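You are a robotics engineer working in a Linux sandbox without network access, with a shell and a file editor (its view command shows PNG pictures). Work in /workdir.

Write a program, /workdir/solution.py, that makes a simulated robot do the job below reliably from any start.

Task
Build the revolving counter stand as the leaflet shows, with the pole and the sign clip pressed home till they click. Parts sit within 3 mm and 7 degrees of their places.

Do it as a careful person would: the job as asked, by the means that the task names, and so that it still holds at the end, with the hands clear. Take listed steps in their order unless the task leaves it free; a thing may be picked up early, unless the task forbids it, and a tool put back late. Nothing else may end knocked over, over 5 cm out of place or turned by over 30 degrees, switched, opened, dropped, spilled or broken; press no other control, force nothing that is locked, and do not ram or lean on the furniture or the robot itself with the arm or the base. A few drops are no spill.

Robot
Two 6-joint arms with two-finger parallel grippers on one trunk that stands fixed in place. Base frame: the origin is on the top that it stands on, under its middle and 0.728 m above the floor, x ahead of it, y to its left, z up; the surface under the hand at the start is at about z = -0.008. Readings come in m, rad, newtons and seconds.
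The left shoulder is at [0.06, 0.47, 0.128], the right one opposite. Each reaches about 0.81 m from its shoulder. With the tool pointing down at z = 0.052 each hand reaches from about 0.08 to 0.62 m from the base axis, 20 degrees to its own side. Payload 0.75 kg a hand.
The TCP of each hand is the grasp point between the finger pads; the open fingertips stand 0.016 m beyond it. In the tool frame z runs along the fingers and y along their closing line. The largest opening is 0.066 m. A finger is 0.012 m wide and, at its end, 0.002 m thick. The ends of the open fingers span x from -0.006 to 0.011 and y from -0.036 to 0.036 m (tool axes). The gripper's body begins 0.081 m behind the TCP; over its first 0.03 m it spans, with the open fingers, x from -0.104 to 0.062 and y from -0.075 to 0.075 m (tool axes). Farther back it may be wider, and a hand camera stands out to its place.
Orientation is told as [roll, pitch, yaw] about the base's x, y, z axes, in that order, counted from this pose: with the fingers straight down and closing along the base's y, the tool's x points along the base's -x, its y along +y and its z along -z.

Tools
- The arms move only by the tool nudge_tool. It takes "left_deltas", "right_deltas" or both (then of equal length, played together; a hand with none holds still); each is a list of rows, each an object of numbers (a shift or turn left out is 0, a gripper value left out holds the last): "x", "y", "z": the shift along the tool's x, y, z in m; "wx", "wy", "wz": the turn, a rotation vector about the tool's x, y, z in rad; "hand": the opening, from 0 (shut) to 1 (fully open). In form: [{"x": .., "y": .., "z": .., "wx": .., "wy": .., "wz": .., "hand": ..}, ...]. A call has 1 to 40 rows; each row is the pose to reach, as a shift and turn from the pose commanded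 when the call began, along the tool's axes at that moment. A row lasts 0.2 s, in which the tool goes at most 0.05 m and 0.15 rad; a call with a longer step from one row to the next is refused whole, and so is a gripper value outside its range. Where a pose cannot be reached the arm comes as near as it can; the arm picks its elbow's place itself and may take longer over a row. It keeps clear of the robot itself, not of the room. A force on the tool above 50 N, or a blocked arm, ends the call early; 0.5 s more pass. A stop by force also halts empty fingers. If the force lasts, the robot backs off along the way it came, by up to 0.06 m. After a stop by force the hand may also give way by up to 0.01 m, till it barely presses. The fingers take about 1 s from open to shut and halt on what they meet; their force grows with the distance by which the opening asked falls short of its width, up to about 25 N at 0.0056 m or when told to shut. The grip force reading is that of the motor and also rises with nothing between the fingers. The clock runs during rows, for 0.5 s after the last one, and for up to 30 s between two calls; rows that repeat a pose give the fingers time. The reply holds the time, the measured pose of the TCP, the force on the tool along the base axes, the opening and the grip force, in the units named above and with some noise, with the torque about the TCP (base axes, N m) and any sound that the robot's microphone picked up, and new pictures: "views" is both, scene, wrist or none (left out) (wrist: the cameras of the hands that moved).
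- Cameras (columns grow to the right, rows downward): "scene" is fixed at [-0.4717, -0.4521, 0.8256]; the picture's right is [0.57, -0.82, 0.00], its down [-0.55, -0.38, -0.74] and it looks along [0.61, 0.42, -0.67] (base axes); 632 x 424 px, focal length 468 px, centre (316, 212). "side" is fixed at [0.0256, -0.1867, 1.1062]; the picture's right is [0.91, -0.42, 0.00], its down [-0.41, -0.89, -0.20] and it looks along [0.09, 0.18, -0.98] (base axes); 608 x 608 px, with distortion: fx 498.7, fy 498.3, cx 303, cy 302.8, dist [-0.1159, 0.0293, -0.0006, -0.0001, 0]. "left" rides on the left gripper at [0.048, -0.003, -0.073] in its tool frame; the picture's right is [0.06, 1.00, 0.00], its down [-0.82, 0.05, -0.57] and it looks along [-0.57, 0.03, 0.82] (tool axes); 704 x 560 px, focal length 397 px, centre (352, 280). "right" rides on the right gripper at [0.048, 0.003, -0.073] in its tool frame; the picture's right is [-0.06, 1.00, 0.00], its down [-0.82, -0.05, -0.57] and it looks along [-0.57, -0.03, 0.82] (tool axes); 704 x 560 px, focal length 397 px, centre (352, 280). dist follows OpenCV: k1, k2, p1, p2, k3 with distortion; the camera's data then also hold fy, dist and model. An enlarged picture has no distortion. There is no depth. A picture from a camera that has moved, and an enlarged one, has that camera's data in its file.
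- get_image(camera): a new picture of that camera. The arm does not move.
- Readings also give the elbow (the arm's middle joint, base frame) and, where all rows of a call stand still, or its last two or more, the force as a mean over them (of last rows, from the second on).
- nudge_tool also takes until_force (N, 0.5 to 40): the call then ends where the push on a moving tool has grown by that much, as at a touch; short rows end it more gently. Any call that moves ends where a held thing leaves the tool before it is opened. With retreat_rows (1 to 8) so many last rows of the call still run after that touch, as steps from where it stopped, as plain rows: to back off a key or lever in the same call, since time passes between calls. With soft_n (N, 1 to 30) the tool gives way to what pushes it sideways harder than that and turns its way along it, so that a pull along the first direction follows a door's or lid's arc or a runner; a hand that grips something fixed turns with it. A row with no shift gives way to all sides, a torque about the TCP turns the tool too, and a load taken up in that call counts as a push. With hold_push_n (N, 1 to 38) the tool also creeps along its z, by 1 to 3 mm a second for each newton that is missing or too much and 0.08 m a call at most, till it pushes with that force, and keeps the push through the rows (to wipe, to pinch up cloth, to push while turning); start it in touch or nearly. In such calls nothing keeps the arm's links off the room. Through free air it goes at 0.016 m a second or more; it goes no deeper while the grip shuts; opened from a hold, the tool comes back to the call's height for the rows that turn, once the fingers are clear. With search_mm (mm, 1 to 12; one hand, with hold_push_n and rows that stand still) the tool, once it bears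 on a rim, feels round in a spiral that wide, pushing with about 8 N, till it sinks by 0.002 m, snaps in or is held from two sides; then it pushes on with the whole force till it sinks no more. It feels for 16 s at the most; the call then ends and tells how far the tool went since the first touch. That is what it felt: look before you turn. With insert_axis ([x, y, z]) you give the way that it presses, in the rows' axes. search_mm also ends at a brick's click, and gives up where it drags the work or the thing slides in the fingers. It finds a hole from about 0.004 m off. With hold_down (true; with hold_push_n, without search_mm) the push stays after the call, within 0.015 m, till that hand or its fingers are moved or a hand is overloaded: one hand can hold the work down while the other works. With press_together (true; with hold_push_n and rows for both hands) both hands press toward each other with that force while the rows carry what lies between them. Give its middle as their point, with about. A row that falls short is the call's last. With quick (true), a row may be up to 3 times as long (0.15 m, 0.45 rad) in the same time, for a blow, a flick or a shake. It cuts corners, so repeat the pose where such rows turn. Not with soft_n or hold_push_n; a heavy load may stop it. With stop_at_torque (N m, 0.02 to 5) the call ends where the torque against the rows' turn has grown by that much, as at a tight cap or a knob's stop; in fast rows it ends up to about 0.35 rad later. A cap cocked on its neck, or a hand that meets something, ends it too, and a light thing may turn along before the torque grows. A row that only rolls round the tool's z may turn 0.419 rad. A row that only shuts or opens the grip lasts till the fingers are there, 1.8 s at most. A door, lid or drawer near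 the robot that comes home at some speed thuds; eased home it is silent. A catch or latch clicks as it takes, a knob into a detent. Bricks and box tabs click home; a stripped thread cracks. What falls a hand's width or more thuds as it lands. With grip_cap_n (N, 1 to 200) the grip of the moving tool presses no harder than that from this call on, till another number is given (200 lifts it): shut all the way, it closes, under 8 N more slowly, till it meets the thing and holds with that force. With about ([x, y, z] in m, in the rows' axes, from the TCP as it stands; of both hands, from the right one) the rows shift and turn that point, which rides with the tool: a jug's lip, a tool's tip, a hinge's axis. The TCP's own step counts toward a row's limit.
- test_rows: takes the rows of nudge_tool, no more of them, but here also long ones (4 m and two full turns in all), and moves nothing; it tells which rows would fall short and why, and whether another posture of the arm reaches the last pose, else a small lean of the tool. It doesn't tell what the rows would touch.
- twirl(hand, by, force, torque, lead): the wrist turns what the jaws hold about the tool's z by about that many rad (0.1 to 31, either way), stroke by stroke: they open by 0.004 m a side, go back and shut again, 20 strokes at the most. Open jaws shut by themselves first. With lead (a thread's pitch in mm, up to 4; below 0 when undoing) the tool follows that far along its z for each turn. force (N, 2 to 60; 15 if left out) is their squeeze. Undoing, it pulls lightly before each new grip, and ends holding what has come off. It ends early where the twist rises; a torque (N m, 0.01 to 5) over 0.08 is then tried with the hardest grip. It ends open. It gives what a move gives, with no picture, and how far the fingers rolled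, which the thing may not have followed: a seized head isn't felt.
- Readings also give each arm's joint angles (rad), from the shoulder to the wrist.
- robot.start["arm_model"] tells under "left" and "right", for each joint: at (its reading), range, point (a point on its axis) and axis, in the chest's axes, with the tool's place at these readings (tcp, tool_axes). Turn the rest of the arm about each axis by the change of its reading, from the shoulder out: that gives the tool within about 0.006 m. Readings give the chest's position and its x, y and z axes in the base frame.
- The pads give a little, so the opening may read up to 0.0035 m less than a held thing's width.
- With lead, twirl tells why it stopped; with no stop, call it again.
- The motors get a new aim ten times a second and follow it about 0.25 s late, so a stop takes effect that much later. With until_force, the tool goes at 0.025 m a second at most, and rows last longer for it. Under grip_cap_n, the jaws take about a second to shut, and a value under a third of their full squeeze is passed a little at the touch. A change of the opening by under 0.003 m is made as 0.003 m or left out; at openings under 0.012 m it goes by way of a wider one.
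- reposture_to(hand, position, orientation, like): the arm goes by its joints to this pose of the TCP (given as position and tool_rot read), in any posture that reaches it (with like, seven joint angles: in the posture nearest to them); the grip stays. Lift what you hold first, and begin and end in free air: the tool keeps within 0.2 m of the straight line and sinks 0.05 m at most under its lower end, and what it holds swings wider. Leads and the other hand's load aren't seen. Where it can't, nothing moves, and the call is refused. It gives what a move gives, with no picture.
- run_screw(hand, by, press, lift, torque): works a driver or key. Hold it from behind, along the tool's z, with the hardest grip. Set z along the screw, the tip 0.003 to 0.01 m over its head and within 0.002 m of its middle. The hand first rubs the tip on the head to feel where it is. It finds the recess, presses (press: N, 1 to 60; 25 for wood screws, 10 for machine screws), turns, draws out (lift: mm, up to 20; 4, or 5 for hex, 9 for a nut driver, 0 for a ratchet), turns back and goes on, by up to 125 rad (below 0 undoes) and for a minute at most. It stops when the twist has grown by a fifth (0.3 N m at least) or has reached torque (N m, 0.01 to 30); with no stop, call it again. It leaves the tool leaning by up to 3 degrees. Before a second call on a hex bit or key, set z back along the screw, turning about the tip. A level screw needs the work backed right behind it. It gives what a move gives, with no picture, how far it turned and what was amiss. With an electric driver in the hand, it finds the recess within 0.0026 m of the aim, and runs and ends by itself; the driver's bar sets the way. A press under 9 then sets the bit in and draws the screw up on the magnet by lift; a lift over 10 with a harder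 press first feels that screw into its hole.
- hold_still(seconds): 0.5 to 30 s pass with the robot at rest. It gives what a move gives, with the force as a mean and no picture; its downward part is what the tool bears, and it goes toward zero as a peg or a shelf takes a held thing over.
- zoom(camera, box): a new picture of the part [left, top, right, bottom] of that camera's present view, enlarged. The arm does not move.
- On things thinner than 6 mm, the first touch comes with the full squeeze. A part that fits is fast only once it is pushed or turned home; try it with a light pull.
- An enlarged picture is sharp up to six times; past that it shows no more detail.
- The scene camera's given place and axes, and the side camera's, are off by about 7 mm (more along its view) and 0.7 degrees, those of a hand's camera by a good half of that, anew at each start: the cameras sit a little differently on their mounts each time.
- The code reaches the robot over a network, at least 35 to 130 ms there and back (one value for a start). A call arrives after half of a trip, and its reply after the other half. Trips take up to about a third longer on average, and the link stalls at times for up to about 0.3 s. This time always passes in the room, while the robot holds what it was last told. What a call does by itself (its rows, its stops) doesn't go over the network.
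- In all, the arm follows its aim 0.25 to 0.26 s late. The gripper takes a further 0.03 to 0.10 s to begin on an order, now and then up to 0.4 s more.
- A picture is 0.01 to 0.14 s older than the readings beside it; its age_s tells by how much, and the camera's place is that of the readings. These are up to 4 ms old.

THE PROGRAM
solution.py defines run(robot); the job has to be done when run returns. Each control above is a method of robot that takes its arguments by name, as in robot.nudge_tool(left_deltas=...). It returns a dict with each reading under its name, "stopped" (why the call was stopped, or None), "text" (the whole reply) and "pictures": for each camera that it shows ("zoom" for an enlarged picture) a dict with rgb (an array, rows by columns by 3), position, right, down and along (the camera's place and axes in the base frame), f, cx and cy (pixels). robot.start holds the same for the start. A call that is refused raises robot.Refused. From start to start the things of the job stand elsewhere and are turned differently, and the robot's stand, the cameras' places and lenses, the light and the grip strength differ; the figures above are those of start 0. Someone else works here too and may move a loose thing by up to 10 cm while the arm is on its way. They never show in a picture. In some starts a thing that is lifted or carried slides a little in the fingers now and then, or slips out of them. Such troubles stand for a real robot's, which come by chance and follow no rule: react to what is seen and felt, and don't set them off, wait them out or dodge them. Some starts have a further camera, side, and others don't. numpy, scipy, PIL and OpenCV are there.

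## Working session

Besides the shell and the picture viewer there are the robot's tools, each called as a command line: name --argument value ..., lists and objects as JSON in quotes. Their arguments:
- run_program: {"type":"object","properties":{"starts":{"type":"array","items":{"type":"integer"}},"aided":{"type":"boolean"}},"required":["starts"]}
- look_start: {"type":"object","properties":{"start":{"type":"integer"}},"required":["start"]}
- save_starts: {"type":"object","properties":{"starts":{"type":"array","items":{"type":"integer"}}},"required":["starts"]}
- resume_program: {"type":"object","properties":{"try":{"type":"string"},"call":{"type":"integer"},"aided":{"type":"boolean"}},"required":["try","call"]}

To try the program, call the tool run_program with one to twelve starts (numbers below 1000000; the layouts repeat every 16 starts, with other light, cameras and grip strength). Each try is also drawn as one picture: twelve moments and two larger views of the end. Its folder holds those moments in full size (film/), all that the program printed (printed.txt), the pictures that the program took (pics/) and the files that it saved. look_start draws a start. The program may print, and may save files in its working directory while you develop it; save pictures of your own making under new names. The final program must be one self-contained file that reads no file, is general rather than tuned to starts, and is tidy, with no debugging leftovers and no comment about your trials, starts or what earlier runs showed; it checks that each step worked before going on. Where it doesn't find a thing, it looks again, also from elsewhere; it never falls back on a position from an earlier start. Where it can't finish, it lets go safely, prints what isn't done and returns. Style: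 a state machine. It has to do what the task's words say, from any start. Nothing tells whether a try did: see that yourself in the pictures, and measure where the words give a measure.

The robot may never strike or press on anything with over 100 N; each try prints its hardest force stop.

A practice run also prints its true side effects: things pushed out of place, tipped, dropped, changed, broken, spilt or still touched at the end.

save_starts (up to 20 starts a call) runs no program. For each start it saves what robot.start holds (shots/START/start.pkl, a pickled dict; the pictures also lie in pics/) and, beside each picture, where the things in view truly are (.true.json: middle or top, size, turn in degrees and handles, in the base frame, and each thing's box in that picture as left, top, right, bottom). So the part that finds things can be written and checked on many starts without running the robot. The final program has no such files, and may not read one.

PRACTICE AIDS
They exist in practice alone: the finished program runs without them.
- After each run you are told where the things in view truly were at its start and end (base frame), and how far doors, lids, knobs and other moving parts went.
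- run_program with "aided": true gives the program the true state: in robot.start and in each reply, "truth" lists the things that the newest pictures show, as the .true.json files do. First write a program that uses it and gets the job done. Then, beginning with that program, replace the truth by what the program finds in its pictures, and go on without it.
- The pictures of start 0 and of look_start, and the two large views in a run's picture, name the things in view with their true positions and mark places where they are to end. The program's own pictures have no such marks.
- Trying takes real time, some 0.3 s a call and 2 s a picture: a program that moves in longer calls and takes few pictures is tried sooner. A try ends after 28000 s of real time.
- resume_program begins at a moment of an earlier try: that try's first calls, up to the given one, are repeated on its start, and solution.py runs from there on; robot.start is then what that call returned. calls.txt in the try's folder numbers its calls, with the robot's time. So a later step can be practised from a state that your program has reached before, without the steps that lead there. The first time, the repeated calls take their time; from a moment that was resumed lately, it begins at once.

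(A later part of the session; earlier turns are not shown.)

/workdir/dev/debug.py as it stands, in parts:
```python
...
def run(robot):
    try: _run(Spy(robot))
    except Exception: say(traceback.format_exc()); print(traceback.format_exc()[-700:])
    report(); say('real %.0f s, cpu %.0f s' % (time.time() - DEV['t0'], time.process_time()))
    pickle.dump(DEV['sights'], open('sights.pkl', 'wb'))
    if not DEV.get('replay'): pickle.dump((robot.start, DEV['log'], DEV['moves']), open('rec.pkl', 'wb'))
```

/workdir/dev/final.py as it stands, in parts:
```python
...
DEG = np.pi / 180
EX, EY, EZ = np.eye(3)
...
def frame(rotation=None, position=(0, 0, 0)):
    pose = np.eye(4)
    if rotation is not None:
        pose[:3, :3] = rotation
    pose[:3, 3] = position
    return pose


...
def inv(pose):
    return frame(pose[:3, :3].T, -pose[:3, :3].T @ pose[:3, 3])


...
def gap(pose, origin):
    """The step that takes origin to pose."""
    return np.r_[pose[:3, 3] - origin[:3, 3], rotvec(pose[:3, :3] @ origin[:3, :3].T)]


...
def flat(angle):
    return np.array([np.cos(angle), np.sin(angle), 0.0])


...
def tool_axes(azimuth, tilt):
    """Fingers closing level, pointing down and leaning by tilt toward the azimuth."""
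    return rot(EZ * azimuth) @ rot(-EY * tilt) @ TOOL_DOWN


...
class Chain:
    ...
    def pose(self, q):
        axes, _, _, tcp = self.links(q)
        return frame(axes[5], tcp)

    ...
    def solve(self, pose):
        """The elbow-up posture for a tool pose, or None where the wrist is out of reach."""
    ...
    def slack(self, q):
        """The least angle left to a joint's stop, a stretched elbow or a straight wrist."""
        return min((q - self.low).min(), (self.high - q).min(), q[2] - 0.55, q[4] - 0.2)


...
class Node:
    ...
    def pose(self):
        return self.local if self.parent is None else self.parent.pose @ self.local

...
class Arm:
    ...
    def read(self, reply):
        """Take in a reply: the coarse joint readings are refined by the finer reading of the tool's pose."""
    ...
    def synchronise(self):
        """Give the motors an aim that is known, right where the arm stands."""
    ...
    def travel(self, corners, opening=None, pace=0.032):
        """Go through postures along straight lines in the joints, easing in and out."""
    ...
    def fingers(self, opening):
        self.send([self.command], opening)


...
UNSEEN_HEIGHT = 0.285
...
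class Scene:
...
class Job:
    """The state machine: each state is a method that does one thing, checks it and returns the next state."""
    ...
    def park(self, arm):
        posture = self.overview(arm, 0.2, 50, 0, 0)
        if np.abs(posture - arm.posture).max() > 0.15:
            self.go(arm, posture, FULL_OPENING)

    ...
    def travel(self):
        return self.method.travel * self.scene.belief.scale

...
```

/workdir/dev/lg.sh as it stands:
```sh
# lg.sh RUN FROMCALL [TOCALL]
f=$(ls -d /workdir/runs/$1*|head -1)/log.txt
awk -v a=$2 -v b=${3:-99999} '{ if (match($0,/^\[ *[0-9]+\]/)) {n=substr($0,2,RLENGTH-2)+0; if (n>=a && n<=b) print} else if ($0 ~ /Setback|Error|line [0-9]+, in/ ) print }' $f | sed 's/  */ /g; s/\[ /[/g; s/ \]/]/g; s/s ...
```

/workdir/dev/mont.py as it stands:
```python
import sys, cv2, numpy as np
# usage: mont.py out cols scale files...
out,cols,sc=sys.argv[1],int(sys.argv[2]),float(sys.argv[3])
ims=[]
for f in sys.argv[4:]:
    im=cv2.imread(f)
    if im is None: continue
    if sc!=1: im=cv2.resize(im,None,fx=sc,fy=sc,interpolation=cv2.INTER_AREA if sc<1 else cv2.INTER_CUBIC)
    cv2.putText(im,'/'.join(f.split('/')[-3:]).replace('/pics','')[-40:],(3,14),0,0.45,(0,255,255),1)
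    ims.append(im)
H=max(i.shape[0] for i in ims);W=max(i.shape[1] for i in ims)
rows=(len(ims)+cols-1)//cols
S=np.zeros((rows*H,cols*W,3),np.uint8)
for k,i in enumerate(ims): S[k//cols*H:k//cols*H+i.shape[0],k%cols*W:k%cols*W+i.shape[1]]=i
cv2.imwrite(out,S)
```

run_program --starts '[1,2,3,4,5,6,7,8]' --aided true

```text
start 1: the program ran to its end; ended at 117 s after 86 calls; force stops 0; side effects: none; picture: runs/017_start1/film.png
truly, at the start (base frame, m): cast stand foot middle [0.156, 0.086, 0.016], turned -98.0 degrees; bearing ring middle [-0.004, 0.162, -0.003], turned -74.0 degrees; hook hub middle [0.026, 0.296, 0.004], turned -36.0 degrees; display hook middle [0.088, -0.159, 0.016], turned 7.0 degrees; display hook middle [0.093, -0.205, 0.016], turned 7.0 degrees; display hook middle [0.099, -0.252, 0.016], turned 7.0 degrees; display hook middle [0.105, -0.299, 0.016], turned 7.0 degrees; sign card middle [0.257, -0.25, 0.029], turned -83.0 degrees; stand pole middle [0.208, 0.258, 0.119], turned -83.0 degrees; sign clip middle [0.117, -0.089, 0.01], turned -99.0 degrees; leaflet middle [0.452, -0.208, 0.125], turned -92.0 degrees; carton of carded spares middle [0.451, 0.58, 0.04], turned -87.0 degrees
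truly, at the end (base frame, m): cast stand foot middle [0.156, 0.086, 0.016], turned -98.0 degrees; bearing ring middle [0.156, 0.086, 0.181], turned -58.0 degrees; hook hub middle [0.026, 0.296, 0.004], turned -36.0 degrees; display hook middle [0.088, -0.159, 0.016], turned 7.0 degrees; display hook middle [0.093, -0.205, 0.016], turned 7.0 degrees; display hook middle [0.099, -0.252, 0.016], turned 7.0 degrees; display hook middle [0.105, -0.299, 0.016], turned 7.0 degrees; sign card middle [0.257, -0.25, 0.029], turned -83.0 degrees; stand pole middle [0.156, 0.086, 0.131], turned -105.0 degrees; sign clip middle [0.117, -0.089, 0.01], turned -99.0 degrees; leaflet middle [0.452, -0.208, 0.125], turned -92.0 degrees
Traceback (most recent call last):
  File "solution.py", line 1847, in run
    try: _run(Spy(robot))
         ~~~~^^^^^^^^^^^^
  File "solution.py", line 1726, in run
    Job(robot).run()
    ~~~~~~~~~~~~~~^^
  File "solution.py", line 1432, in run
    state = state()
  File "solution.py", line 1811, in g
    return f(self, *a, **k)
  File "solution.py", line 1587, in choose
    self.part = max((thing for thing in scene.of(kind) if thing not in self.fitted), key=lambda each: each.pose[1, 3])
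                ~~~^^^^^^^^^^^^^^^^^^^^^^^^^^^^^^^^^^^^^^^^^^^^^^^^^^^^^^^^^^^^^^^^^^^^^^^^^^^^^^^^^^^^^^^^^^^^^^^^^^^
ValueError: max() iterable argument is empty

start 2: the program ran to its end; ended at 138 s after 97 calls; force stops 0; side effects: none; picture: runs/017_start2/film.png
truly, at the start (base frame, m): cast stand foot middle [0.179, 0.067, 0.018], turned -81.0 degrees; bearing ring middle [0.135, 0.202, -0.001], turned -100.0 degrees; hook hub middle [0.074, 0.293, 0.006], turned -48.0 degrees; display hook middle [0.096, -0.158, 0.019], turned 0.0 degrees; display hook middle [0.096, -0.208, 0.019], turned 0.0 degrees; display hook middle [0.096, -0.257, 0.019], turned 0.0 degrees; display hook middle [0.097, -0.307, 0.019], turned 0.0 degrees; sign card middle [0.251, -0.272, 0.032], turned -90.0 degrees; stand pole middle [0.262, 0.238, 0.127], turned -90.0 degrees; sign clip middle [0.239, -0.094, 0.012], turned -110.0 degrees; leaflet middle [0.41, -0.336, 0.136], turned -84.0 degrees; carton of carded spares middle [0.541, 0.529, 0.04], turned -94.0 degrees
truly, at the end (base frame, m): cast stand foot middle [0.179, 0.067, 0.018], turned -81.0 degrees; bearing ring middle [0.179, 0.066, 0.193], turned -115.0 degrees; hook hub middle [0.074, 0.293, 0.006], turned -48.0 degrees; display hook middle [0.096, -0.158, 0.019], turned 0.0 degrees; display hook middle [0.096, -0.208, 0.019], turned 0.0 degrees; display hook middle [0.096, -0.257, 0.019], turned 0.0 degrees; display hook middle [0.097, -0.307, 0.019], turned 0.0 degrees; sign card middle [0.251, -0.272, 0.032], turned -90.0 degrees; stand pole middle [0.179, 0.067, 0.14], turned -122.0 degrees; sign clip middle [0.239, -0.094, 0.012], turned -110.0 degrees; leaflet middle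 [0.41, -0.336, 0.136], turned -84.0 degrees
Traceback (most recent call last):
  File "solution.py", line 1847, in run
    try: _run(Spy(robot))
         ~~~~^^^^^^^^^^^^
  File "solution.py", line 1726, in run
    Job(robot).run()
    ~~~~~~~~~~~~~~^^
  File "solution.py", line 1432, in run
    state = state()
  File "solution.py", line 1811, in g
    return f(self, *a, **k)
  File "solution.py", line 1644, in grasp
    raise Setback("the fingers missed the " + part.kind.name)
<run_path>.Setback: the fingers missed the hub

start 3: the program ran to its end; ended at 72 s after 34 calls; force stops 0; side effects: spin pole is still touched; picture: runs/017_start3/film.png
truly, at the start (base frame, m): cast stand foot middle [0.132, 0.137, 0.015], turned -94.0 degrees; bearing ring middle [0.036, 0.291, -0.004], turned -119.0 degrees; hook hub middle [0.161, 0.297, 0.003], turned -42.0 degrees; display hook middle [0.076, -0.095, 0.016], turned -1.0 degrees; display hook middle [0.076, -0.143, 0.016], turned -1.0 degrees; display hook middle [0.075, -0.191, 0.016], turned -1.0 degrees; display hook middle [0.075, -0.239, 0.016], turned -1.0 degrees; sign card middle [0.232, -0.209, 0.028], turned -91.0 degrees; stand pole middle [0.248, 0.301, 0.121], turned -91.0 degrees; sign clip middle [0.169, -0.058, 0.009], turned -108.0 degrees; leaflet middle [0.426, -0.243, 0.123], turned -108.0 degrees; carton of carded spares middle [0.53, 0.589, 0.056], turned -95.0 degrees
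truly, at the end (base frame, m): cast stand foot middle [0.132, 0.137, 0.015], turned -94.0 degrees; bearing ring middle [0.036, 0.291, -0.004], turned -119.0 degrees; hook hub middle [0.161, 0.297, 0.003], turned -42.0 degrees; display hook middle [0.076, -0.095, 0.016], turned -1.0 degrees; display hook middle [0.076, -0.143, 0.016], turned -1.0 degrees; display hook middle [0.075, -0.191, 0.016], turned -1.0 degrees; display hook middle [0.075, -0.239, 0.016], turned -1.0 degrees; sign card middle [0.232, -0.209, 0.028], turned -91.0 degrees; stand pole middle [0.247, 0.302, 0.124], turned -92.0 degrees; sign clip middle [0.169, -0.058, 0.009], turned -108.0 degrees; leaflet middle [0.426, -0.243, 0.123], turned -108.0 degrees; carton of carded spares middle [0.53, 0.589, 0.056], turned -95.0 degrees
Traceback (most recent call last):
  File "solution.py", line 1847, in run
    try: _run(Spy(robot))
         ~~~~^^^^^^^^^^^^
  File "solution.py", line 1726, in run
    Job(robot).run()
    ~~~~~~~~~~~~~~^^
  File "solution.py", line 1432, in run
    state = state()
  File "solution.py", line 1811, in g
    return f(self, *a, **k)
  File "solution.py", line 1652, in lift
    raise Setback("the " + part.kind.name + " is not seen in the hand")
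<run_path>.Setback: the pole is not seen in the hand

start 4: the program ran to its end; ended at 143 s after 100 calls; force stops 0; side effects: none; picture: runs/017_start4/film.png
truly, at the start (base frame, m): cast stand foot middle [0.178, 0.032, 0.022], turned -105.0 degrees; bearing ring middle [0.042, 0.231, 0.002], turned -91.0 degrees; hook hub middle [0.141, 0.338, 0.01], turned -32.0 degrees; display hook middle [0.083, -0.161, 0.023], turned 2.0 degrees; display hook middle [0.085, -0.211, 0.023], turned 2.0 degrees; display hook middle [0.087, -0.261, 0.023], turned 2.0 degrees; display hook middle [0.089, -0.311, 0.023], turned 2.0 degrees; sign card middle [0.242, -0.269, 0.036], turned -88.0 degrees; stand pole middle [0.232, 0.241, 0.131], turned -88.0 degrees; sign clip middle [0.167, -0.138, 0.015], turned -101.0 degrees; leaflet middle [0.458, -0.222, 0.122], turned -75.0 degrees; carton of carded spares middle [0.5, 0.542, 0.045], turned -92.0 degrees
truly, at the end (base frame, m): cast stand foot middle [0.178, 0.032, 0.022], turned -105.0 degrees; bearing ring middle [0.178, 0.032, 0.198], turned -75.0 degrees; hook hub middle [0.141, 0.338, 0.01], turned -32.0 degrees; display hook middle [0.083, -0.161, 0.023], turned 2.0 degrees; display hook middle [0.085, -0.211, 0.023], turned 2.0 degrees; display hook middle [0.087, -0.261, 0.023], turned 2.0 degrees; display hook middle [0.089, -0.311, 0.023], turned 2.0 degrees; sign card middle [0.242, -0.269, 0.036], turned -88.0 degrees; stand pole middle [0.178, 0.032, 0.145], turned -103.0 degrees; sign clip middle [0.167, -0.138, 0.015], turned -101.0 degrees; leaflet middle [0.458, -0.222, 0.122], turned -75.0 degrees; carton of carded spares middle [0.5, 0.542, 0.045], turned -92.0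 degrees
Traceback (most recent call last):
  File "solution.py", line 1847, in run
    try: _run(Spy(robot))
         ~~~~^^^^^^^^^^^^
  File "solution.py", line 1726, in run
    Job(robot).run()
    ~~~~~~~~~~~~~~^^
  File "solution.py", line 1432, in run
    state = state()
  File "solution.py", line 1811, in g
    return f(self, *a, **k)
  File "solution.py", line 1644, in grasp
    raise Setback("the fingers missed the " + part.kind.name)
<run_path>.Setback: the fingers missed the hub

start 5: the program ran to its end; ended at 135 s after 100 calls; force stops 0; side effects: none; picture: runs/017_start5/film.png
truly, at the start (base frame, m): cast stand foot middle [0.193, 0.031, 0.02], turned -128.0 degrees; bearing ring middle [0.123, 0.24, 0.002], turned -73.0 degrees; hook hub middle [0.1, 0.316, 0.009], turned -51.0 degrees; display hook middle [0.077, -0.158, 0.02], turned -5.0 degrees; display hook middle [0.073, -0.202, 0.02], turned -5.0 degrees; display hook middle [0.069, -0.247, 0.02], turned -5.0 degrees; display hook middle [0.065, -0.292, 0.02], turned -5.0 degrees; sign card middle [0.226, -0.279, 0.032], turned -95.0 degrees; stand pole middle [0.283, 0.228, 0.118], turned -95.0 degrees; sign clip middle [0.184, -0.127, 0.014], turned -79.0 degrees; leaflet middle [0.43, -0.136, 0.135], turned -98.0 degrees
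truly, at the end (base frame, m): cast stand foot middle [0.193, 0.031, 0.02], turned -128.0 degrees; bearing ring middle [0.193, 0.031, 0.178], turned -73.0 degrees; hook hub middle [0.1, 0.316, 0.009], turned -51.0 degrees; display hook middle [0.077, -0.158, 0.02], turned -5.0 degrees; display hook middle [0.073, -0.202, 0.02], turned -5.0 degrees; display hook middle [0.069, -0.247, 0.02], turned -5.0 degrees; display hook middle [0.065, -0.292, 0.02], turned -5.0 degrees; sign card middle [0.226, -0.279, 0.032], turned -95.0 degrees; stand pole middle [0.193, 0.031, 0.13], turned -121.0 degrees; sign clip middle [0.184, -0.127, 0.014], turned -79.0 degrees; leaflet middle [0.43, -0.136, 0.135], turned -98.0 degrees
Traceback (most recent call last):
  File "solution.py", line 1847, in run
    try: _run(Spy(robot))
         ~~~~^^^^^^^^^^^^
  File "solution.py", line 1726, in run
    Job(robot).run()
    ~~~~~~~~~~~~~~^^
  File "solution.py", line 1432, in run
    state = state()
  File "solution.py", line 1811, in g
    return f(self, *a, **k)
  File "solution.py", line 1644, in grasp
    raise Setback("the fingers missed the " + part.kind.name)
<run_path>.Setback: the fingers missed the hub

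start 6: the program ran to its end; ended at 139 s after 104 calls; force stops 0; side effects: none; picture: runs/017_start6/film.png
truly, at the start (base frame, m): cast stand foot middle [0.162, 0.101, 0.025], turned -84.0 degrees; bearing ring middle [0.013, 0.176, 0.005], turned -63.0 degrees; hook hub middle [0.199, 0.38, 0.013], turned -41.0 degrees; display hook middle [0.088, -0.142, 0.026], turned 4.0 degrees; display hook middle [0.092, -0.192, 0.026], turned 4.0 degrees; display hook middle [0.096, -0.243, 0.026], turned 4.0 degrees; display hook middle [0.099, -0.293, 0.026], turned 4.0 degrees; sign card middle [0.25, -0.246, 0.039], turned -86.0 degrees; stand pole middle [0.224, 0.264, 0.136], turned -86.0 degrees; sign clip middle [0.187, -0.076, 0.018], turned -83.0 degrees; carton of carded spares middle [0.481, 0.574, 0.105], turned -2.0 degrees; leaflet middle [0.44, -0.165, 0.132], turned -92.0 degrees
truly, at the end (base frame, m): cast stand foot middle [0.162, 0.101, 0.025], turned -84.0 degrees; bearing ring middle [0.162, 0.1, 0.203], turned -33.0 degrees; hook hub middle [0.199, 0.38, 0.013], turned -41.0 degrees; display hook middle [0.088, -0.142, 0.026], turned 4.0 degrees; display hook middle [0.092, -0.192, 0.026], turned 4.0 degrees; display hook middle [0.096, -0.243, 0.026], turned 4.0 degrees; display hook middle [0.099, -0.293, 0.026], turned 4.0 degrees; sign card middle [0.25, -0.246, 0.039], turned -86.0 degrees; stand pole middle [0.162, 0.101, 0.149], turned -104.0 degrees; sign clip middle [0.187, -0.076, 0.018], turned -83.0 degrees; carton of carded spares middle [0.481, 0.574, 0.105], turned -2.0 degrees; leaflet middle [0.44, -0.165, 0.132], turned -92.0 degrees
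Traceback (most recent call last):
  File "solution.py", line 1847, in run
    try: _run(Spy(robot))
         ~~~~^^^^^^^^^^^^
  File "solution.py", line 1726, in run
    Job(robot).run()
    ~~~~~~~~~~~~~~^^
  File "solution.py", line 1432, in run
    state = state()
  File "solution.py", line 1811, in g
    return f(self, *a, **k)
  File "solution.py", line 1644, in grasp
    raise Setback("the fingers missed the " + part.kind.name)
<run_path>.Setback: the fingers missed the hub

start 7: the program ran to its end; ended at 144 s after 109 calls; force stops 0; side effects: none; picture: runs/017_start7/film.png
truly, at the start (base frame, m): cast stand foot middle [0.185, 0.078, 0.016], turned -101.0 degrees; bearing ring middle [-0.024, 0.156, -0.003], turned -61.0 degrees; hook hub middle [0.116, 0.281, 0.004], turned -68.0 degrees; display hook middle [0.061, -0.156, 0.016], turned -4.0 degrees; display hook middle [0.058, -0.202, 0.016], turned -4.0 degrees; display hook middle [0.055, -0.247, 0.016], turned -4.0 degrees; display hook middle [0.052, -0.293, 0.016], turned -4.0 degrees; sign card middle [0.212, -0.275, 0.028], turned -94.0 degrees; stand pole middle [0.257, 0.233, 0.116], turned -94.0 degrees; sign clip middle [0.334, -0.038, 0.009], turned -104.0 degrees; leaflet middle [0.409, -0.305, 0.118], turned -76.0 degrees
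truly, at the end (base frame, m): cast stand foot middle [0.185, 0.078, 0.016], turned -101.0 degrees; bearing ring middle [0.186, 0.078, 0.176], turned -31.0 degrees; hook hub middle [0.116, 0.281, 0.004], turned -68.0 degrees; display hook middle [0.061, -0.156, 0.016], turned -4.0 degrees; display hook middle [0.058, -0.202, 0.016], turned -4.0 degrees; display hook middle [0.055, -0.247, 0.016], turned -4.0 degrees; display hook middle [0.052, -0.293, 0.016], turned -4.0 degrees; sign card middle [0.212, -0.275, 0.028], turned -94.0 degrees; stand pole middle [0.185, 0.078, 0.128], turned -121.0 degrees; sign clip middle [0.334, -0.038, 0.009], turned -104.0 degrees; leaflet middle [0.409, -0.305, 0.118], turned -76.0 degrees
Traceback (most recent call last):
  File "solution.py", line 1847, in run
    try: _run(Spy(robot))
         ~~~~^^^^^^^^^^^^
  File "solution.py", line 1726, in run
    Job(robot).run()
    ~~~~~~~~~~~~~~^^
  File "solution.py", line 1432, in run
    state = state()
  File "solution.py", line 1811, in g
    return f(self, *a, **k)
  File "solution.py", line 1644, in grasp
    raise Setback("the fingers missed the " + part.kind.name)
<run_path>.Setback: the fingers missed the hub

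start 8: the program ran to its end; ended at 121 s after 91 calls; force stops 0; side effects: none; picture: runs/017_start8/film.png
truly, at the start (base frame, m): cast stand foot middle [0.181, 0.032, 0.025], turned -77.0 degrees; bearing ring middle [0.091, 0.199, 0.005], turned -94.0 degrees; hook hub middle [-0.007, 0.277, 0.012], turned -28.0 degrees; display hook middle [0.116, -0.152, 0.025], turned 6.0 degrees; display hook middle [0.121, -0.202, 0.025], turned 6.0 degrees; display hook middle [0.126, -0.252, 0.025], turned 6.0 degrees; display hook middle [0.131, -0.302, 0.025], turned 6.0 degrees; sign card middle [0.281, -0.251, 0.038], turned -84.0 degrees; stand pole middle [0.24, 0.258, 0.135], turned -84.0 degrees; sign clip middle [0.224, -0.152, 0.018], turned -97.0 degrees; leaflet middle [0.471, -0.282, 0.136], turned -79.0 degrees
truly, at the end (base frame, m): cast stand foot middle [0.181, 0.032, 0.025], turned -77.0 degrees; bearing ring middle [0.181, 0.031, 0.202], turned -81.0 degrees; hook hub middle [-0.007, 0.277, 0.012], turned -28.0 degrees; display hook middle [0.116, -0.152, 0.025], turned 6.0 degrees; display hook middle [0.121, -0.202, 0.025], turned 6.0 degrees; display hook middle [0.126, -0.252, 0.025], turned 6.0 degrees; display hook middle [0.131, -0.302, 0.025], turned 6.0 degrees; sign card middle [0.281, -0.251, 0.038], turned -84.0 degrees; stand pole middle [0.181, 0.032, 0.149], turned -103.0 degrees; sign clip middle [0.224, -0.152, 0.018], turned -97.0 degrees; leaflet middle [0.471, -0.282, 0.136], turned -79.0 degrees
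Traceback (most recent call last):
  File "solution.py", line 1847, in run
    try: _run(Spy(robot))
         ~~~~^^^^^^^^^^^^
  File "solution.py", line 1726, in run
    Job(robot).run()
    ~~~~~~~~~~~~~~^^
  File "solution.py", line 1432, in run
    state = state()
  File "solution.py", line 1811, in g
    return f(self, *a, **k)
  File "solution.py", line 1587, in choose
    self.part = max((thing for thing in scene.of(kind) if thing not in self.fitted), key=lambda each: each.pose[1, 3])
                ~~~^^^^^^^^^^^^^^^^^^^^^^^^^^^^^^^^^^^^^^^^^^^^^^^^^^^^^^^^^^^^^^^^^^^^^^^^^^^^^^^^^^^^^^^^^^^^^^^^^^^
ValueError: max() iterable argument is empty
```

```bash
cd /workdir/dev; sed -i "s/print(traceback.format_exc()\[-700:\])/print(traceback.format_exc().splitlines()[-1][:150])/" debug.py; for s in 2 4 5 6 7; do echo "-- $s"; grep -A12 "== approach hub" ../runs/017_start$s/log.txt | sed 's/  */ /g' | grep -v "glide\|settle\|File\|Trace"| cut -c1-150; done; grep -h "hub" ../runs/017_start[18]/log.txt | cut -c1-150;  bash lg.sh 017_start3 26 | head -30
```

```text
-- 2
[ 86] == approach hub
[ 88] v025 l hub share 0.85 n 256 surprise 1.7 moved [-1.8 -0.5 0.6] [ 0.2 -0.1 -0. ] off [5.2 2.6 0.7] s 1.0228
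[ 88] == grasp hub
[ 90] v026 l hub share 0.83 n 247 surprise 1.1 moved [-0.3 -0.4 -0.1] [ 0.1 0.1 -0.1] off [5.3 2.4 0.8] s 1.0225
[ 97] fingers 0.0 -> 0.0
 try: _run(Spy(robot))
 ~~~~^^^^^^^^^^^^
-- 4
[ 89] == approach hub
[ 91] v025 l hub share 0.84 n 229 surprise 1.1 moved [0.4 0.2 0.9] [ 0.1 -0. 0.1] off [-4.9 0.1 1.3] s 1.0279
[ 91] == grasp hub
[ 93] v026 l hub share 0.84 n 221 surprise 0.2 moved [ 0. -0. 0.] [-0. -0. 0.] off [-4.9 0.1 1.3] s 1.0279
[100] fingers 0.0 -> 0.0
 try: _run(Spy(robot))
 ~~~~^^^^^^^^^^^^
-- 5
[ 89] == approach hub
[ 91] v025 l hub share 0.90 n 241 surprise 1.6 moved [-1.6 -0.4 0.2] [ 0.1 -0.3 -0.1] off [ 0.8 0.5 -0.7] s 0.9294
[ 91] == grasp hub
[ 93] v026 l hub share 0.88 n 230 surprise 0.6 moved [0. 0.1 0.2] [-0. 0. 0.] off [ 0.9 0.2 -0.7] s 0.9293
[100] fingers 0.0 -> 0.0
 try: _run(Spy(robot))
 ~~~~^^^^^^^^^^^^
-- 6
[ 93] == approach hub
[ 95] v025 l hub share 0.94 n 228 surprise 1.4 moved [ 1.2 -0.6 -0.5] [0.1 0.2 0.2] off [9.3 1.8 0.4] s 1.0432
[ 95] == grasp hub
[ 97] v026 l hub share 0.92 n 207 surprise 0.5 moved [ 0.1 -0. -0.2] [0. 0.1 0.1] off [9.1 1.9 0.6] s 1.0430
[104] fingers 0.0 -> 0.0
 try: _run(Spy(robot))
 ~~~~^^^^^^^^^^^^
-- 7
[ 98] == approach hub
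[100] v025 l hub share 0.87 n 230 surprise 1.8 moved [-1.6 -0.6 -1.8] [ 0.1 -0.1 -0.1] off [-3.6 1.9 0. ] s 0.9397
[100] == grasp hub
[102] v026 l hub share 0.84 n 196 surprise 1.4 moved [ 0. -0.4 -0.2] [ 0. 0.1 -0. ] off [-3.8 1.8 0.3] s 0.9395
[109] fingers 0.0 -> 0.0
 try: _run(Spy(robot))
 ~~~~^^^^^^^^^^^^
[26] v012 l foot 0.99 n 24 sur 0.4 moved [-0.6 0.4 -0.3] [-0. -0.1 0.] off [-5.6 -0. -0.9] s 0.9918
[26] v012 l hook 0.88 n 118 sur 1.2 moved [0.6 -0. 1.] [-0. 0.1 0.1] off [-3.9 0.7 -2.1] s 0.9924
[26] v012 l hook 0.87 n 30 sur 1.4 moved [0.8 -0.8 1.2] [0.4 0.2 -0.1] off [-3.2 -0.8 -2.2] s 0.9925
[26] v012 l hook 0.84 n 84 sur 0.6 moved [0.2 -0.2 0.4] [-0. -0. 0.1] off [-3.9 -0.1 -2.] s 0.9925
[26] v012 l sign clip 0.82 n 199 sur 0.9 moved [0.4 -0. 0.1] [-0. -0. 0.2] off [-4.2 1.6 -1.3] s 0.9926
[26] == choose 
[26] == approach pole
[28] v013 l pole's block 0.88 n 121 sur 2.3 moved [-0.3 -0.6 -1.7] [-0.1 -0.4 0.2] off [-8.8 -0.1 -1.6] s 0.9917
[28] v013 l pole 0.82 n 177 sur 0.7 moved [-0.1 0. 0.6] [0.4 0.3 -0.] off [-7.5 0.2 -2.1] s 0.9918
[28] == grasp pole
[29] glide miss [-1.3 -0.8 -0.4] [-0. 0.2 -0.1] F [0.2 -1.9 8.8]
[30] v014 l pole's block 0.94 n 129 sur 1.6 moved [0.5 1.1 0.6] [0. -0. -0.1] off [-8.5 1.2 -0.7] s 0.9932
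[30] v014 l pole 0.80 n 182 sur 0.7 moved [0.3 -0.1 -0.1] [0.1 0.1 -0.] off [-7.6 1.3 -0.9] s 0.9932
[31] glide miss [-0.2 -0.5 -0.4] [-0. 0.2 0.1] F [0.6 0.3 7.9]
[31] settle 0 from [-0.2 -0.5 -0.4] to [-0.2 -0.5 -0.4] [-0. 0.2 0.1]
[32] fingers 0.0 -> 12.9
[32] == lift pole
[33] glide miss [-0. 0.3 1.] [-0.1 0. 0.1] F [0.4 -0.8 -10.6]
[34] v015 l pole NOT SEEN 0.31 n 161/200
[34] Traceback (most recent call last):
 File "solution.py", line 1847, in run
 File "solution.py", line 1726, in run
 File "solution.py", line 1432, in run
 File "solution.py", line 1811, in g
 File "solution.py", line 1652, in lift
 raise Setback("the " + part.kind.name + " is not seen in the hand")
<run_path>.Setback: the pole is not seen in the hand
[34] scale 0.9932 +- 0.0030 table -9.8
[34] left offsets [0.3 -0.3 0.7 -0.3 1.2 1.3] flex [0. -1.1 -0. 0.2 -6.1 0.] learned [0.1 -0.6 1.1 0. -1.3 1.9] [-0.9 -2. 0.2 0. 0.7 -1.6]
[34] right offsets [0.5 1.2 -2.6 0.2 1.7 3.] flex [0. 0.5 -0.4 -0.5 -7.9 0.] learned [0.5 -0.1 -0.2 0. -1.2 1.] [0.7 -1.8 -0.2 0. -0.9 -0.4]
```

```bash
cd /workdir/dev; bash lg.sh 017_start5 92 100; bash lg.sh 017_start2 90 97;  cd ../runs; python3 ../dev/mont.py ../dev/m.png 3 0.8 017_start5/v026.jpg 017_start3/v014.jpg 017_start3/v015.jpg 017_start1/p008.jpg 017_start1/v008.jpg 017_start8/v008.jpg
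```

```text
[92] glide miss [7.6 -4.5 -38.8] [0.2 -0.3 0.4] F [-2.1 3.2 8.7]
[93] v026 l hub 0.88 n 230 sur 0.6 moved [0. 0.1 0.2] [-0. 0. 0.] off [0.9 0.2 -0.7] s 0.9293
[94] glide miss [9.6 -8.4 -58.3] [0.2 -0.6 0.3] F [-2.8 3.2 8.7]
[99] settle 5 from [9.6 -8.4 -58.3] to [8.9 -8.6 -56.7] [-0.3 -0.5 -0.1]
[100] fingers 0.0 -> 0.0
[100] Traceback (most recent call last):
 File "solution.py", line 1847, in run
 File "solution.py", line 1726, in run
 File "solution.py", line 1432, in run
 File "solution.py", line 1811, in g
 File "solution.py", line 1644, in grasp
 raise Setback("the fingers missed the " + part.kind.name)
<run_path>.Setback: the fingers missed the hub
[100] scale 0.9293 +- 0.0022 table -3.8
[100] left offsets [-1.1 -0.1 0.3 0.8 -1.2 -0.2] flex [0. 1.1 -0.1 1.8 4. 0.] learned [8. 8. 8. 8. 1.7 1.7] [1.1 -1.7 -4.3 0. -8. -4.]
[100] right offsets [-0.9 1. -2.4 1.6 3.4 0.5] flex [0. 1.6 -0.3 0.1 -2.4 0.] learned [0.5 -1.5 2.2 0. -1.1 -1.4] [0. -3.3 2.1 1.1 -0.2 0.7]
[100] foot [188.3 31.4 -3.7] yaw -0.0 tilt [0.1 0.1] off [-4.7 0.4 -0.5]
[100] hook [22.2 -243.9 19.6] yaw -5.2 tilt [3.4 -0.2] off [-7.7 -0.4 -1.3]
[100] hook [26.7 -198.3 19.2] yaw -5.2 tilt [2. -0.1] off [-7.1 0.1 -0.7]
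[100] hook [31.6 -152.9 19.4] yaw -5.4 tilt [2. -0.2] off [-6.2 1.4 -0.5]
[100] hook [17.9 -289.5 20.6] yaw -5.3 tilt [3.3 -0.1] off [-7.9 -1.1 -0.1]
[100] sign clip [178.9 -128.1 -3.8] yaw 100.0 tilt [-0. 0.] off [-5.1 -1.1 -0.5]
[100] sign card [218. -279.5 -0.5] yaw 84.9 tilt [1.3 -0.1] off [-7.3 -0.5 -1.9]
[100] bearing ring [188.9 30.5 171.3] yaw 0.0 tilt [0.2 -0.4] off [-4.1 -0.5 -1.1]
[100] hub [100.9 316.2 -3.8] yaw 38.4 tilt [0. -0.] off [0.9 0.2 -0.7]
[100] pole's block [280.6 226.8 -2.8] yaw -5.9 tilt [-0.1 0.1] off [87.4 196. -12.]
[100] pole [188.3 31.3 12.9] yaw -30.0 tilt [0.2 -0.3] off [-4.4 -0.3 -0.9]
[100] leaflet off [-5.5 1.6] dyaw -1.0 dwidth 2.6
[100] real 125 s, cpu 20 s
[90] v026 l hub 0.83 n 247 sur 1.1 moved [-0.3 -0.4 -0.1] [0.1 0.1 -0.1] off [5.3 2.4 0.8] s 1.0225
[91] glide miss [6.1 6.4 -43.7] [-0.9 0.5 -0.9] F [-1.1 3.2 7.7]
[96] settle 5 from [6.1 6.4 -43.7] to [4.3 -5.6 -41.9] [-5.1 0.6 -0.6]
[97] fingers 0.0 -> 0.0
[97] Traceback (most recent call last):
 File "solution.py", line 1847, in run
 File "solution.py", line 1726, in run
 File "solution.py", line 1432, in run
 File "solution.py", line 1811, in g
 File "solution.py", line 1644, in grasp
 raise Setback("the fingers missed the " + part.kind.name)
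<run_path>.Setback: the fingers missed the hub
[97] scale 1.0225 +- 0.0020 table -6.5
[97] left offsets [-0.9 0.9 -0.6 1.3 -1. 0.8] flex [0. 1.2 0.2 -1.6 -2.8 0.] learned [8. 8. 8. 8. -1.7 2.4] [-2.2 -2.8 -2.2 -2.6 -8. -8.]
[97] right offsets [1.1 2.1 -3.2 -3.9 1.1 4.8] flex [0. 1.8 -0.4 -0.4 -12.9 0.] learned [0.1 -1.8 1.7 0.7 0.3 3.1] [0.1 -1.9 2.1 0. -1.9 -1.2]
[97] hook [52.2 -307. 17.4] yaw 0.4 tilt [2.1 0.5] off [-1.6 0.3 -1.6]
[97] hook [52.5 -205.4 18.5] yaw 0.1 tilt [3.1 -0.1] off [-0.2 2.7 -1.2]
[97] hook [51.9 -256. 17.1] yaw 0.2 tilt [2.2 0.1] off [-0.8 1.1 -2.]
[97] sign clip [239.4 -90.6 -6.6] yaw 70.2 tilt [-0. 0.] off [0.4 3.4 0.4]
[97] sign card [255.9 -270.8 1.9] yaw 89.6 tilt [-3. 0.5] off [3.1 1.5 3.4]
[97] foot [181.4 69.4 -6.4] yaw -0.0 tilt [0.3 0.1] off [2.5 2.5 1.2]
[97] hook [53.1 -155.2 18.7] yaw 0.0 tilt [2.6 0.1] off [0.4 2.9 -0.6]
[97] bearing ring [183.2 68.3 185.5] yaw -15.0 tilt [0.6 -0.3] off [4.3 2.2 -1.3]
[97] hub [79.3 295.4 -6.5] yaw 41.2 tilt [0.1 -0.] off [5.3 2.4 0.8]
[97] pole's block [263.8 238.7 -5.7] yaw 89.7 tilt [-0.1 -0.] off [84.6 171.7 -12.8]
[97] pole [181.5 69.4 11.5] yaw 60.0 tilt [0.6 -0.4] off [3.8 1.6 -0.7]
[97] leaflet off [1.2 14.7] dyaw -0.4 dwidth -16.1
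[97] real 128 s, cpu 22 s
```

View /workdir/dev/m.png

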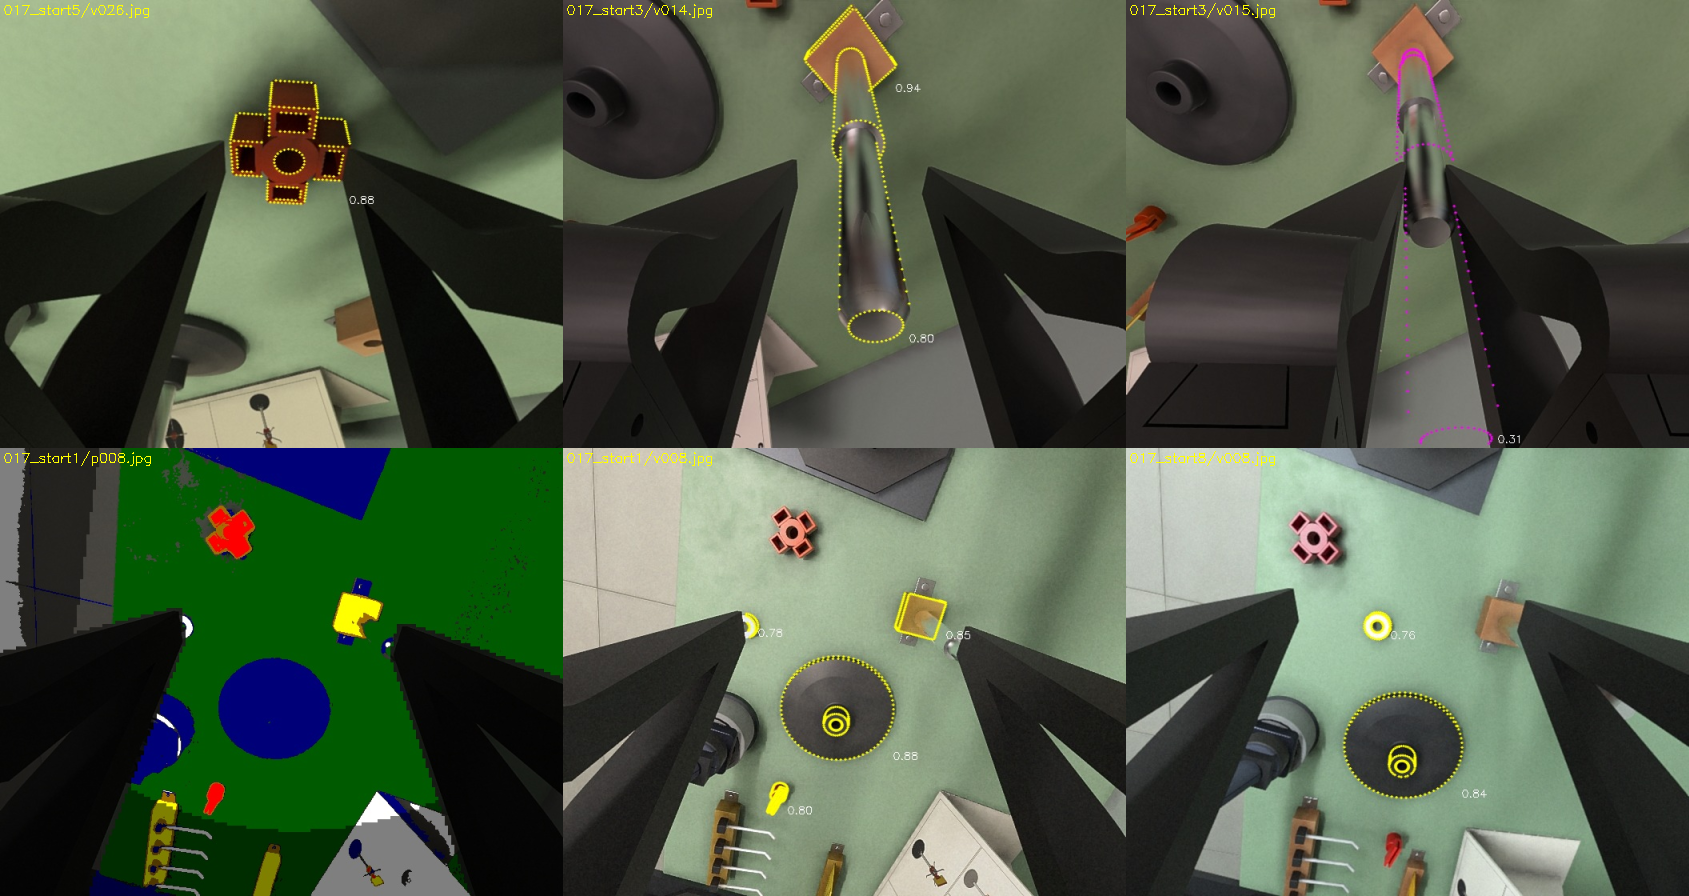

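```bash
cd /workdir/dev; python3 - <<'E'
import pickle,numpy as np
for st,idx in ((5,[89,91,93]),(2,[86,88,90]),(6,[93,95])):
    s,log,_=pickle.load(open(f'/workdir/runs/017_start{st}/rec.pkl','rb'))
    for i in idx:
        n,k,r=log[i]
        print(st,i,n,len(k.get('left_deltas',[])),r['left_position'],r['left_tool_rot'],r['left_joint angles'],r['left_elbow'])
        print('   ',{a:b for a,b in r.items() if not a.startswith(('right','chest','left_')) and a not in('pictures','truth','text','time')})
E
```

```text
5 89 nudge_tool 14 [0.0804, 0.3426, 0.0845] [0.0, -0.187, -0.882] [1.602, -0.857, 0.0, 2.728, -0.134, 1.134, 0.768] [0.0659, 0.6582, 0.3693]
    {'stopped': None, "left joints allow a turn about the tool's z of": [0.698, -0.175]}
5 91 nudge_tool 4 [0.0801, 0.3414, 0.0786] [-0.004, -0.19, -0.883] [1.604, -0.845, 0.0, 2.745, -0.136, 1.1, 0.773] [0.0659, 0.6552, 0.372]
    {'stopped': None, 'left hand out of reach, approached as far as the arm can': "row 1 (row 1: the arm would meet the robot's body; short by 0.005 m and 0.0 rad)", "left joints allow a turn about the tool's z of": [0.524, 0.0]}
5 93 nudge_tool 9 [0.0804, 0.3424, 0.0803] [-0.009, -0.187, -0.881] [1.588, -0.855, 0.0, 2.742, -0.127, 1.11, 0.754] [0.0631, 0.657, 0.3699]
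    {'stopped': None, 'left hand out of reach, approached as far as the arm can': "row 7 (row 7: the arm would meet the robot's body; short by 0.008 m and 0.0 rad)", "left joints allow a turn about the tool's z of": [0.524, 0.0]}
2 86 nudge_tool 14 [0.0536, 0.3258, 0.0835] [0.006, -0.361, -0.804] [2.11, -0.778, 0.0, 2.737, -0.389, 1.122, 1.464] [0.1458, 0.6139, 0.383]
    {'stopped': None, 'left hand out of reach, approached as far as the arm can': "row 14 (row 14: the arm would meet the robot's body; short by 0.01 m and 0.0 rad)", "left joints allow a turn about the tool's z of": [1.222, 0.0]}
2 88 nudge_tool 5 [0.0584, 0.317, 0.0693] [0.008, -0.365, -0.801] [2.044, -0.71, 0.0, 2.761, -0.412, 1.018, 1.449] [0.128, 0.6042, 0.3941]
    {'stopped': None, 'left hand out of reach, approached as far as the arm can': "row 3 (row 3: the arm would meet the robot's body; short by 0.007 m and 0.0 rad)", "left joints allow a turn about the tool's z of": [1.047, 0.0]}
2 90 nudge_tool 8 [0.061, 0.3123, 0.0623] [0.014, -0.36, -0.796] [2.0, -0.667, 0.0, 2.766, -0.417, 0.965, 1.433] [0.118, 0.5959, 0.4009]
    {'stopped': None, 'left hand out of reach, approached as far as the arm can': "row 7 (row 7: the arm would meet the robot's body; short by 0.004 m and 0.0 rad)", "left joints allow a turn about the tool's z of": [1.047, 0.0]}
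6 93 nudge_tool 13 [0.1711, 0.397, 0.0857] [-0.094, -0.197, -0.682] [0.353, -0.857, 0.0, 2.728, 0.169, 1.121, -0.401] [-0.1162, 0.5351, 0.3701]
    {'stopped': None, "left joints allow a turn about the tool's z of": [0.175, -0.349]}
6 95 nudge_tool 4 [0.1732, 0.3973, 0.0721] [-0.091, -0.201, -0.682] [0.346, -0.826, 0.0, 2.765, 0.175, 1.051, -0.422] [-0.11, 0.5311, 0.3749]
    {'stopped': None, 'left hand out of reach, approached as far as the arm can': "row 2 (row 2: the arm would meet the robot's body; short by 0.009 m and 0.0 rad)", "left joints allow a turn about the tool's z of": [0.0, -0.175]}
```

```bash
cd /workdir/dev; cat build.py; python3 build.py final; cat > cal2_tail.py <<'E'

import pickle
def run(robot):
    sc = Scene(robot); out = []; rnd = np.random.default_rng(0)
    job = Job.__new__(Job); job.scene = sc
    for arm in sc.arms:
        arm.synchronise(); raised = arm.posture
        while arm.chain.pose(raised)[2, 3] < UNSEEN_HEIGHT + 0.055: raised[1] -= 0.02
        arm.travel([raised]); job.park(arm)
    for arm, target, count in ((sc.arms[0], 'shoulder', 260), (sc.arms[0], 'mast', 70), (sc.arms[1], 'mast', 50)):
        sgn = np.sign(arm.chain.shoulder[1]); done = 0
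        if target == 'mast': arm.fingers(0.03)
        while done < count:
            z = rnd.choice([0.01, 0.01, 0.03, 0.06, 0.09, 0.13, 0.2]); tilt = rnd.uniform(0, 35) * DEG
            if target == 'shoulder':
                b = -sgn * rnd.uniform(10, 115) * DEG; c = arm.chain.shoulder * [1, 1, 0]; radii = np.arange(0.26, 0.07, -0.005); az = b + rnd.uniform(-2.7, 2.7)
            else:
                b = sgn * rnd.uniform(10, 110) * DEG; c = np.zeros(3); radii = np.arange(0.22, 0.03, -0.005); az = -sgn * 1.5 + rnd.uniform(-2.7, 2.7)
            poses = [frame(tool_axes(az, tilt), c + r * flat(b) + EZ * z) for r in radii]
            qs = [arm.chain.solve(p) for p in poses]
            if qs[0] is None or arm.chain.slack(qs[0]) < 0.05: continue
            mid = arm.chain.pose((qs[0] + arm.command) / 2)
            o = inv(arm.chain.pose(arm.command))
            rows = [dict(zip(("x", "y", "z", "wx", "wy", "wz"), gap(o @ p, np.eye(4)).tolist())) for p in [mid] + poses]
            try: t = robot.test_rows(**{arm.side + '_deltas': rows})['text']
            except robot.Refused as e: t = 'REFUSED ' + str(e)
            out.append((arm.side, target, z, tilt, b, az, radii, poses, qs, t, arm.opening)); done += 1
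    pickle.dump((robot.start, out), open('cal2.pkl', 'wb'))
    print(out[0][-2][:600])
E
cat final.py cal2_tail.py > ../solution.py
```

```text
import glob,sys,os
os.chdir(os.path.dirname(os.path.abspath(__file__)))
src=''.join(open(f).read() for f in sorted(glob.glob('src/s*.py')))
open('final.py','w').write(src)
extra=''.join(open(f).read() for f in sys.argv[1:] if f!='final')
open('../solution.py','w').write(src if 'final' in sys.argv else src+extra+open('debug.py').read())
compile(open('../solution.py').read(),'solution.py','exec'); print(len(src.splitlines()),'lines')
1726 lines
```

run_program --starts '[0]' --aided true

```text
start 0: the program ran to its end; ended at 56 s after 388 calls; force stops 0; side effects: none; picture: runs/018_start0/film.png
truly, at the start (base frame, m): cast stand foot middle [0.186, 0.063, 0.016], turned -113.0 degrees; bearing ring middle [0.041, 0.188, -0.002], turned -108.0 degrees; hook hub middle [0.092, 0.336, 0.005], turned -42.0 degrees; display hook middle [0.087, -0.149, 0.016], turned -1.0 degrees; display hook middle [0.086, -0.194, 0.016], turned -1.0 degrees; display hook middle [0.085, -0.24, 0.016], turned -1.0 degrees; display hook middle [0.084, -0.285, 0.016], turned -1.0 degrees; sign card middle [0.244, -0.26, 0.028], turned -91.0 degrees; stand pole middle [0.266, 0.249, 0.115], turned -91.0 degrees; sign clip middle [0.164, -0.162, 0.01], turned -83.0 degrees; leaflet middle [0.423, -0.351, 0.134], turned -101.0 degrees; carton of carded spares middle [0.552, 0.533, 0.042], turned -95.0 degrees
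truly, at the end (base frame, m): cast stand foot middle [0.186, 0.063, 0.016], turned -113.0 degrees; bearing ring middle [0.041, 0.188, -0.002], turned -108.0 degrees; hook hub middle [0.092, 0.336, 0.005], turned -42.0 degrees; display hook middle [0.087, -0.149, 0.016], turned -1.0 degrees; display hook middle [0.086, -0.194, 0.016], turned -1.0 degrees; display hook middle [0.085, -0.24, 0.016], turned -1.0 degrees; display hook middle [0.084, -0.285, 0.016], turned -1.0 degrees; sign card middle [0.244, -0.26, 0.028], turned -91.0 degrees; stand pole middle [0.266, 0.249, 0.115], turned -91.0 degrees; sign clip middle [0.164, -0.162, 0.01], turned -83.0 degrees; leaflet middle [0.423, -0.351, 0.134], turned -101.0 degrees
every row is in reach
```

```bash
cd /workdir/dev; cat > h1.py <<'E'
import pickle,re,collections
exec(open('final.py').read())
np.set_printoptions(precision=3,suppress=True,linewidth=200)
start,out=pickle.load(open('../runs/018_start0/cal2.pkl','rb'))
print(collections.Counter((o[0],o[1],re.sub(r'[-\d.]+','#',o[9])[:110]) for o in out).most_common(14))
print([o[9] for o in out if 'body' in o[9]][0])
E
python3 h1.py
```

```text
[(('left', 'shoulder', 'every row is in reach'), 43), (('left', 'shoulder', 'left hand would fall short: row #, #, #, #, #, #, #, #, #, #, #, #, #, #, # (row #: the arm would meet the rob'), 16), (('left', 'shoulder', 'left hand would fall short: row #, #, #, #, #, #, #, #, #, #, #, #, #, #, #, #, #, #, #, #, #, #, #, #, #, #, '), 13), (('left', 'shoulder', 'left hand would fall short: row #, #, #, #, #, #, #, #, #, #, #, #, #, #, #, #, #, #, #, #, # (row #: the arm '), 13), (('left', 'shoulder', 'left hand would fall short: row #, #, #, #, #, #, #, #, #, #, #, #, #, #, #, #, #, #, #, # (row #: the arm wou'), 13), (('left',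 'shoulder', 'left hand would fall short: row #, #, #, #, #, #, #, #, #, #, #, #, #, #, #, #, #, #, #, #, #, # (row #: the a'), 13), (('left', 'shoulder', 'left hand would fall short: row #, #, #, #, #, #, #, #, #, #, #, #, #, #, #, #, # (row #: the arm would meet t'), 12), (('left', 'shoulder', 'left hand would fall short: row #, #, #, #, #, #, #, #, #, #, #, #, #, #, #, #, #, # (row #: the arm would mee'), 12), (('left', 'shoulder', 'left hand would fall short: row #, #, #, #, #, #, #, #, #, #, #, #, #, #, #, # (row #: the arm would meet the '), 12), (('left', 'shoulder', 'left hand would fall short: row #, #, #, #, #, #, #, #, #, #, #, #, #, #, #, #, #, #, # (row #: the arm would '), 12), (('left', 'shoulder', "left hand would fall short: row #, #, #, # (row #: the arm would meet the robot's body; short by # m and # rad"), 12), (('left', 'shoulder', 'left hand would fall short: row #, #, #, #, #, #, #, #, #, #, #, #, #, #, #, #, #, #, #, #, #, #, # (row #: th'), 10), (('left', 'shoulder', "left hand would fall short: row #, #, #, #, #, #, #, #, #, #, #, #, #, # (row #: the arm would meet the robot'"), 10), (('left', 'mast', "left hand would fall short: row #, #, #, #, #, #, #, #, #, #, #, # (row #: the arm would meet the robot's body"), 10)]
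left hand would fall short: row 27, 28, 29, 30, 31, 32, 33, 34, 35, 36, 37, 38, 39 (row 27: the arm would meet the robot's body; short by 0.008 m and 0.0 rad; no clear posture reaches the last pose from here)
```

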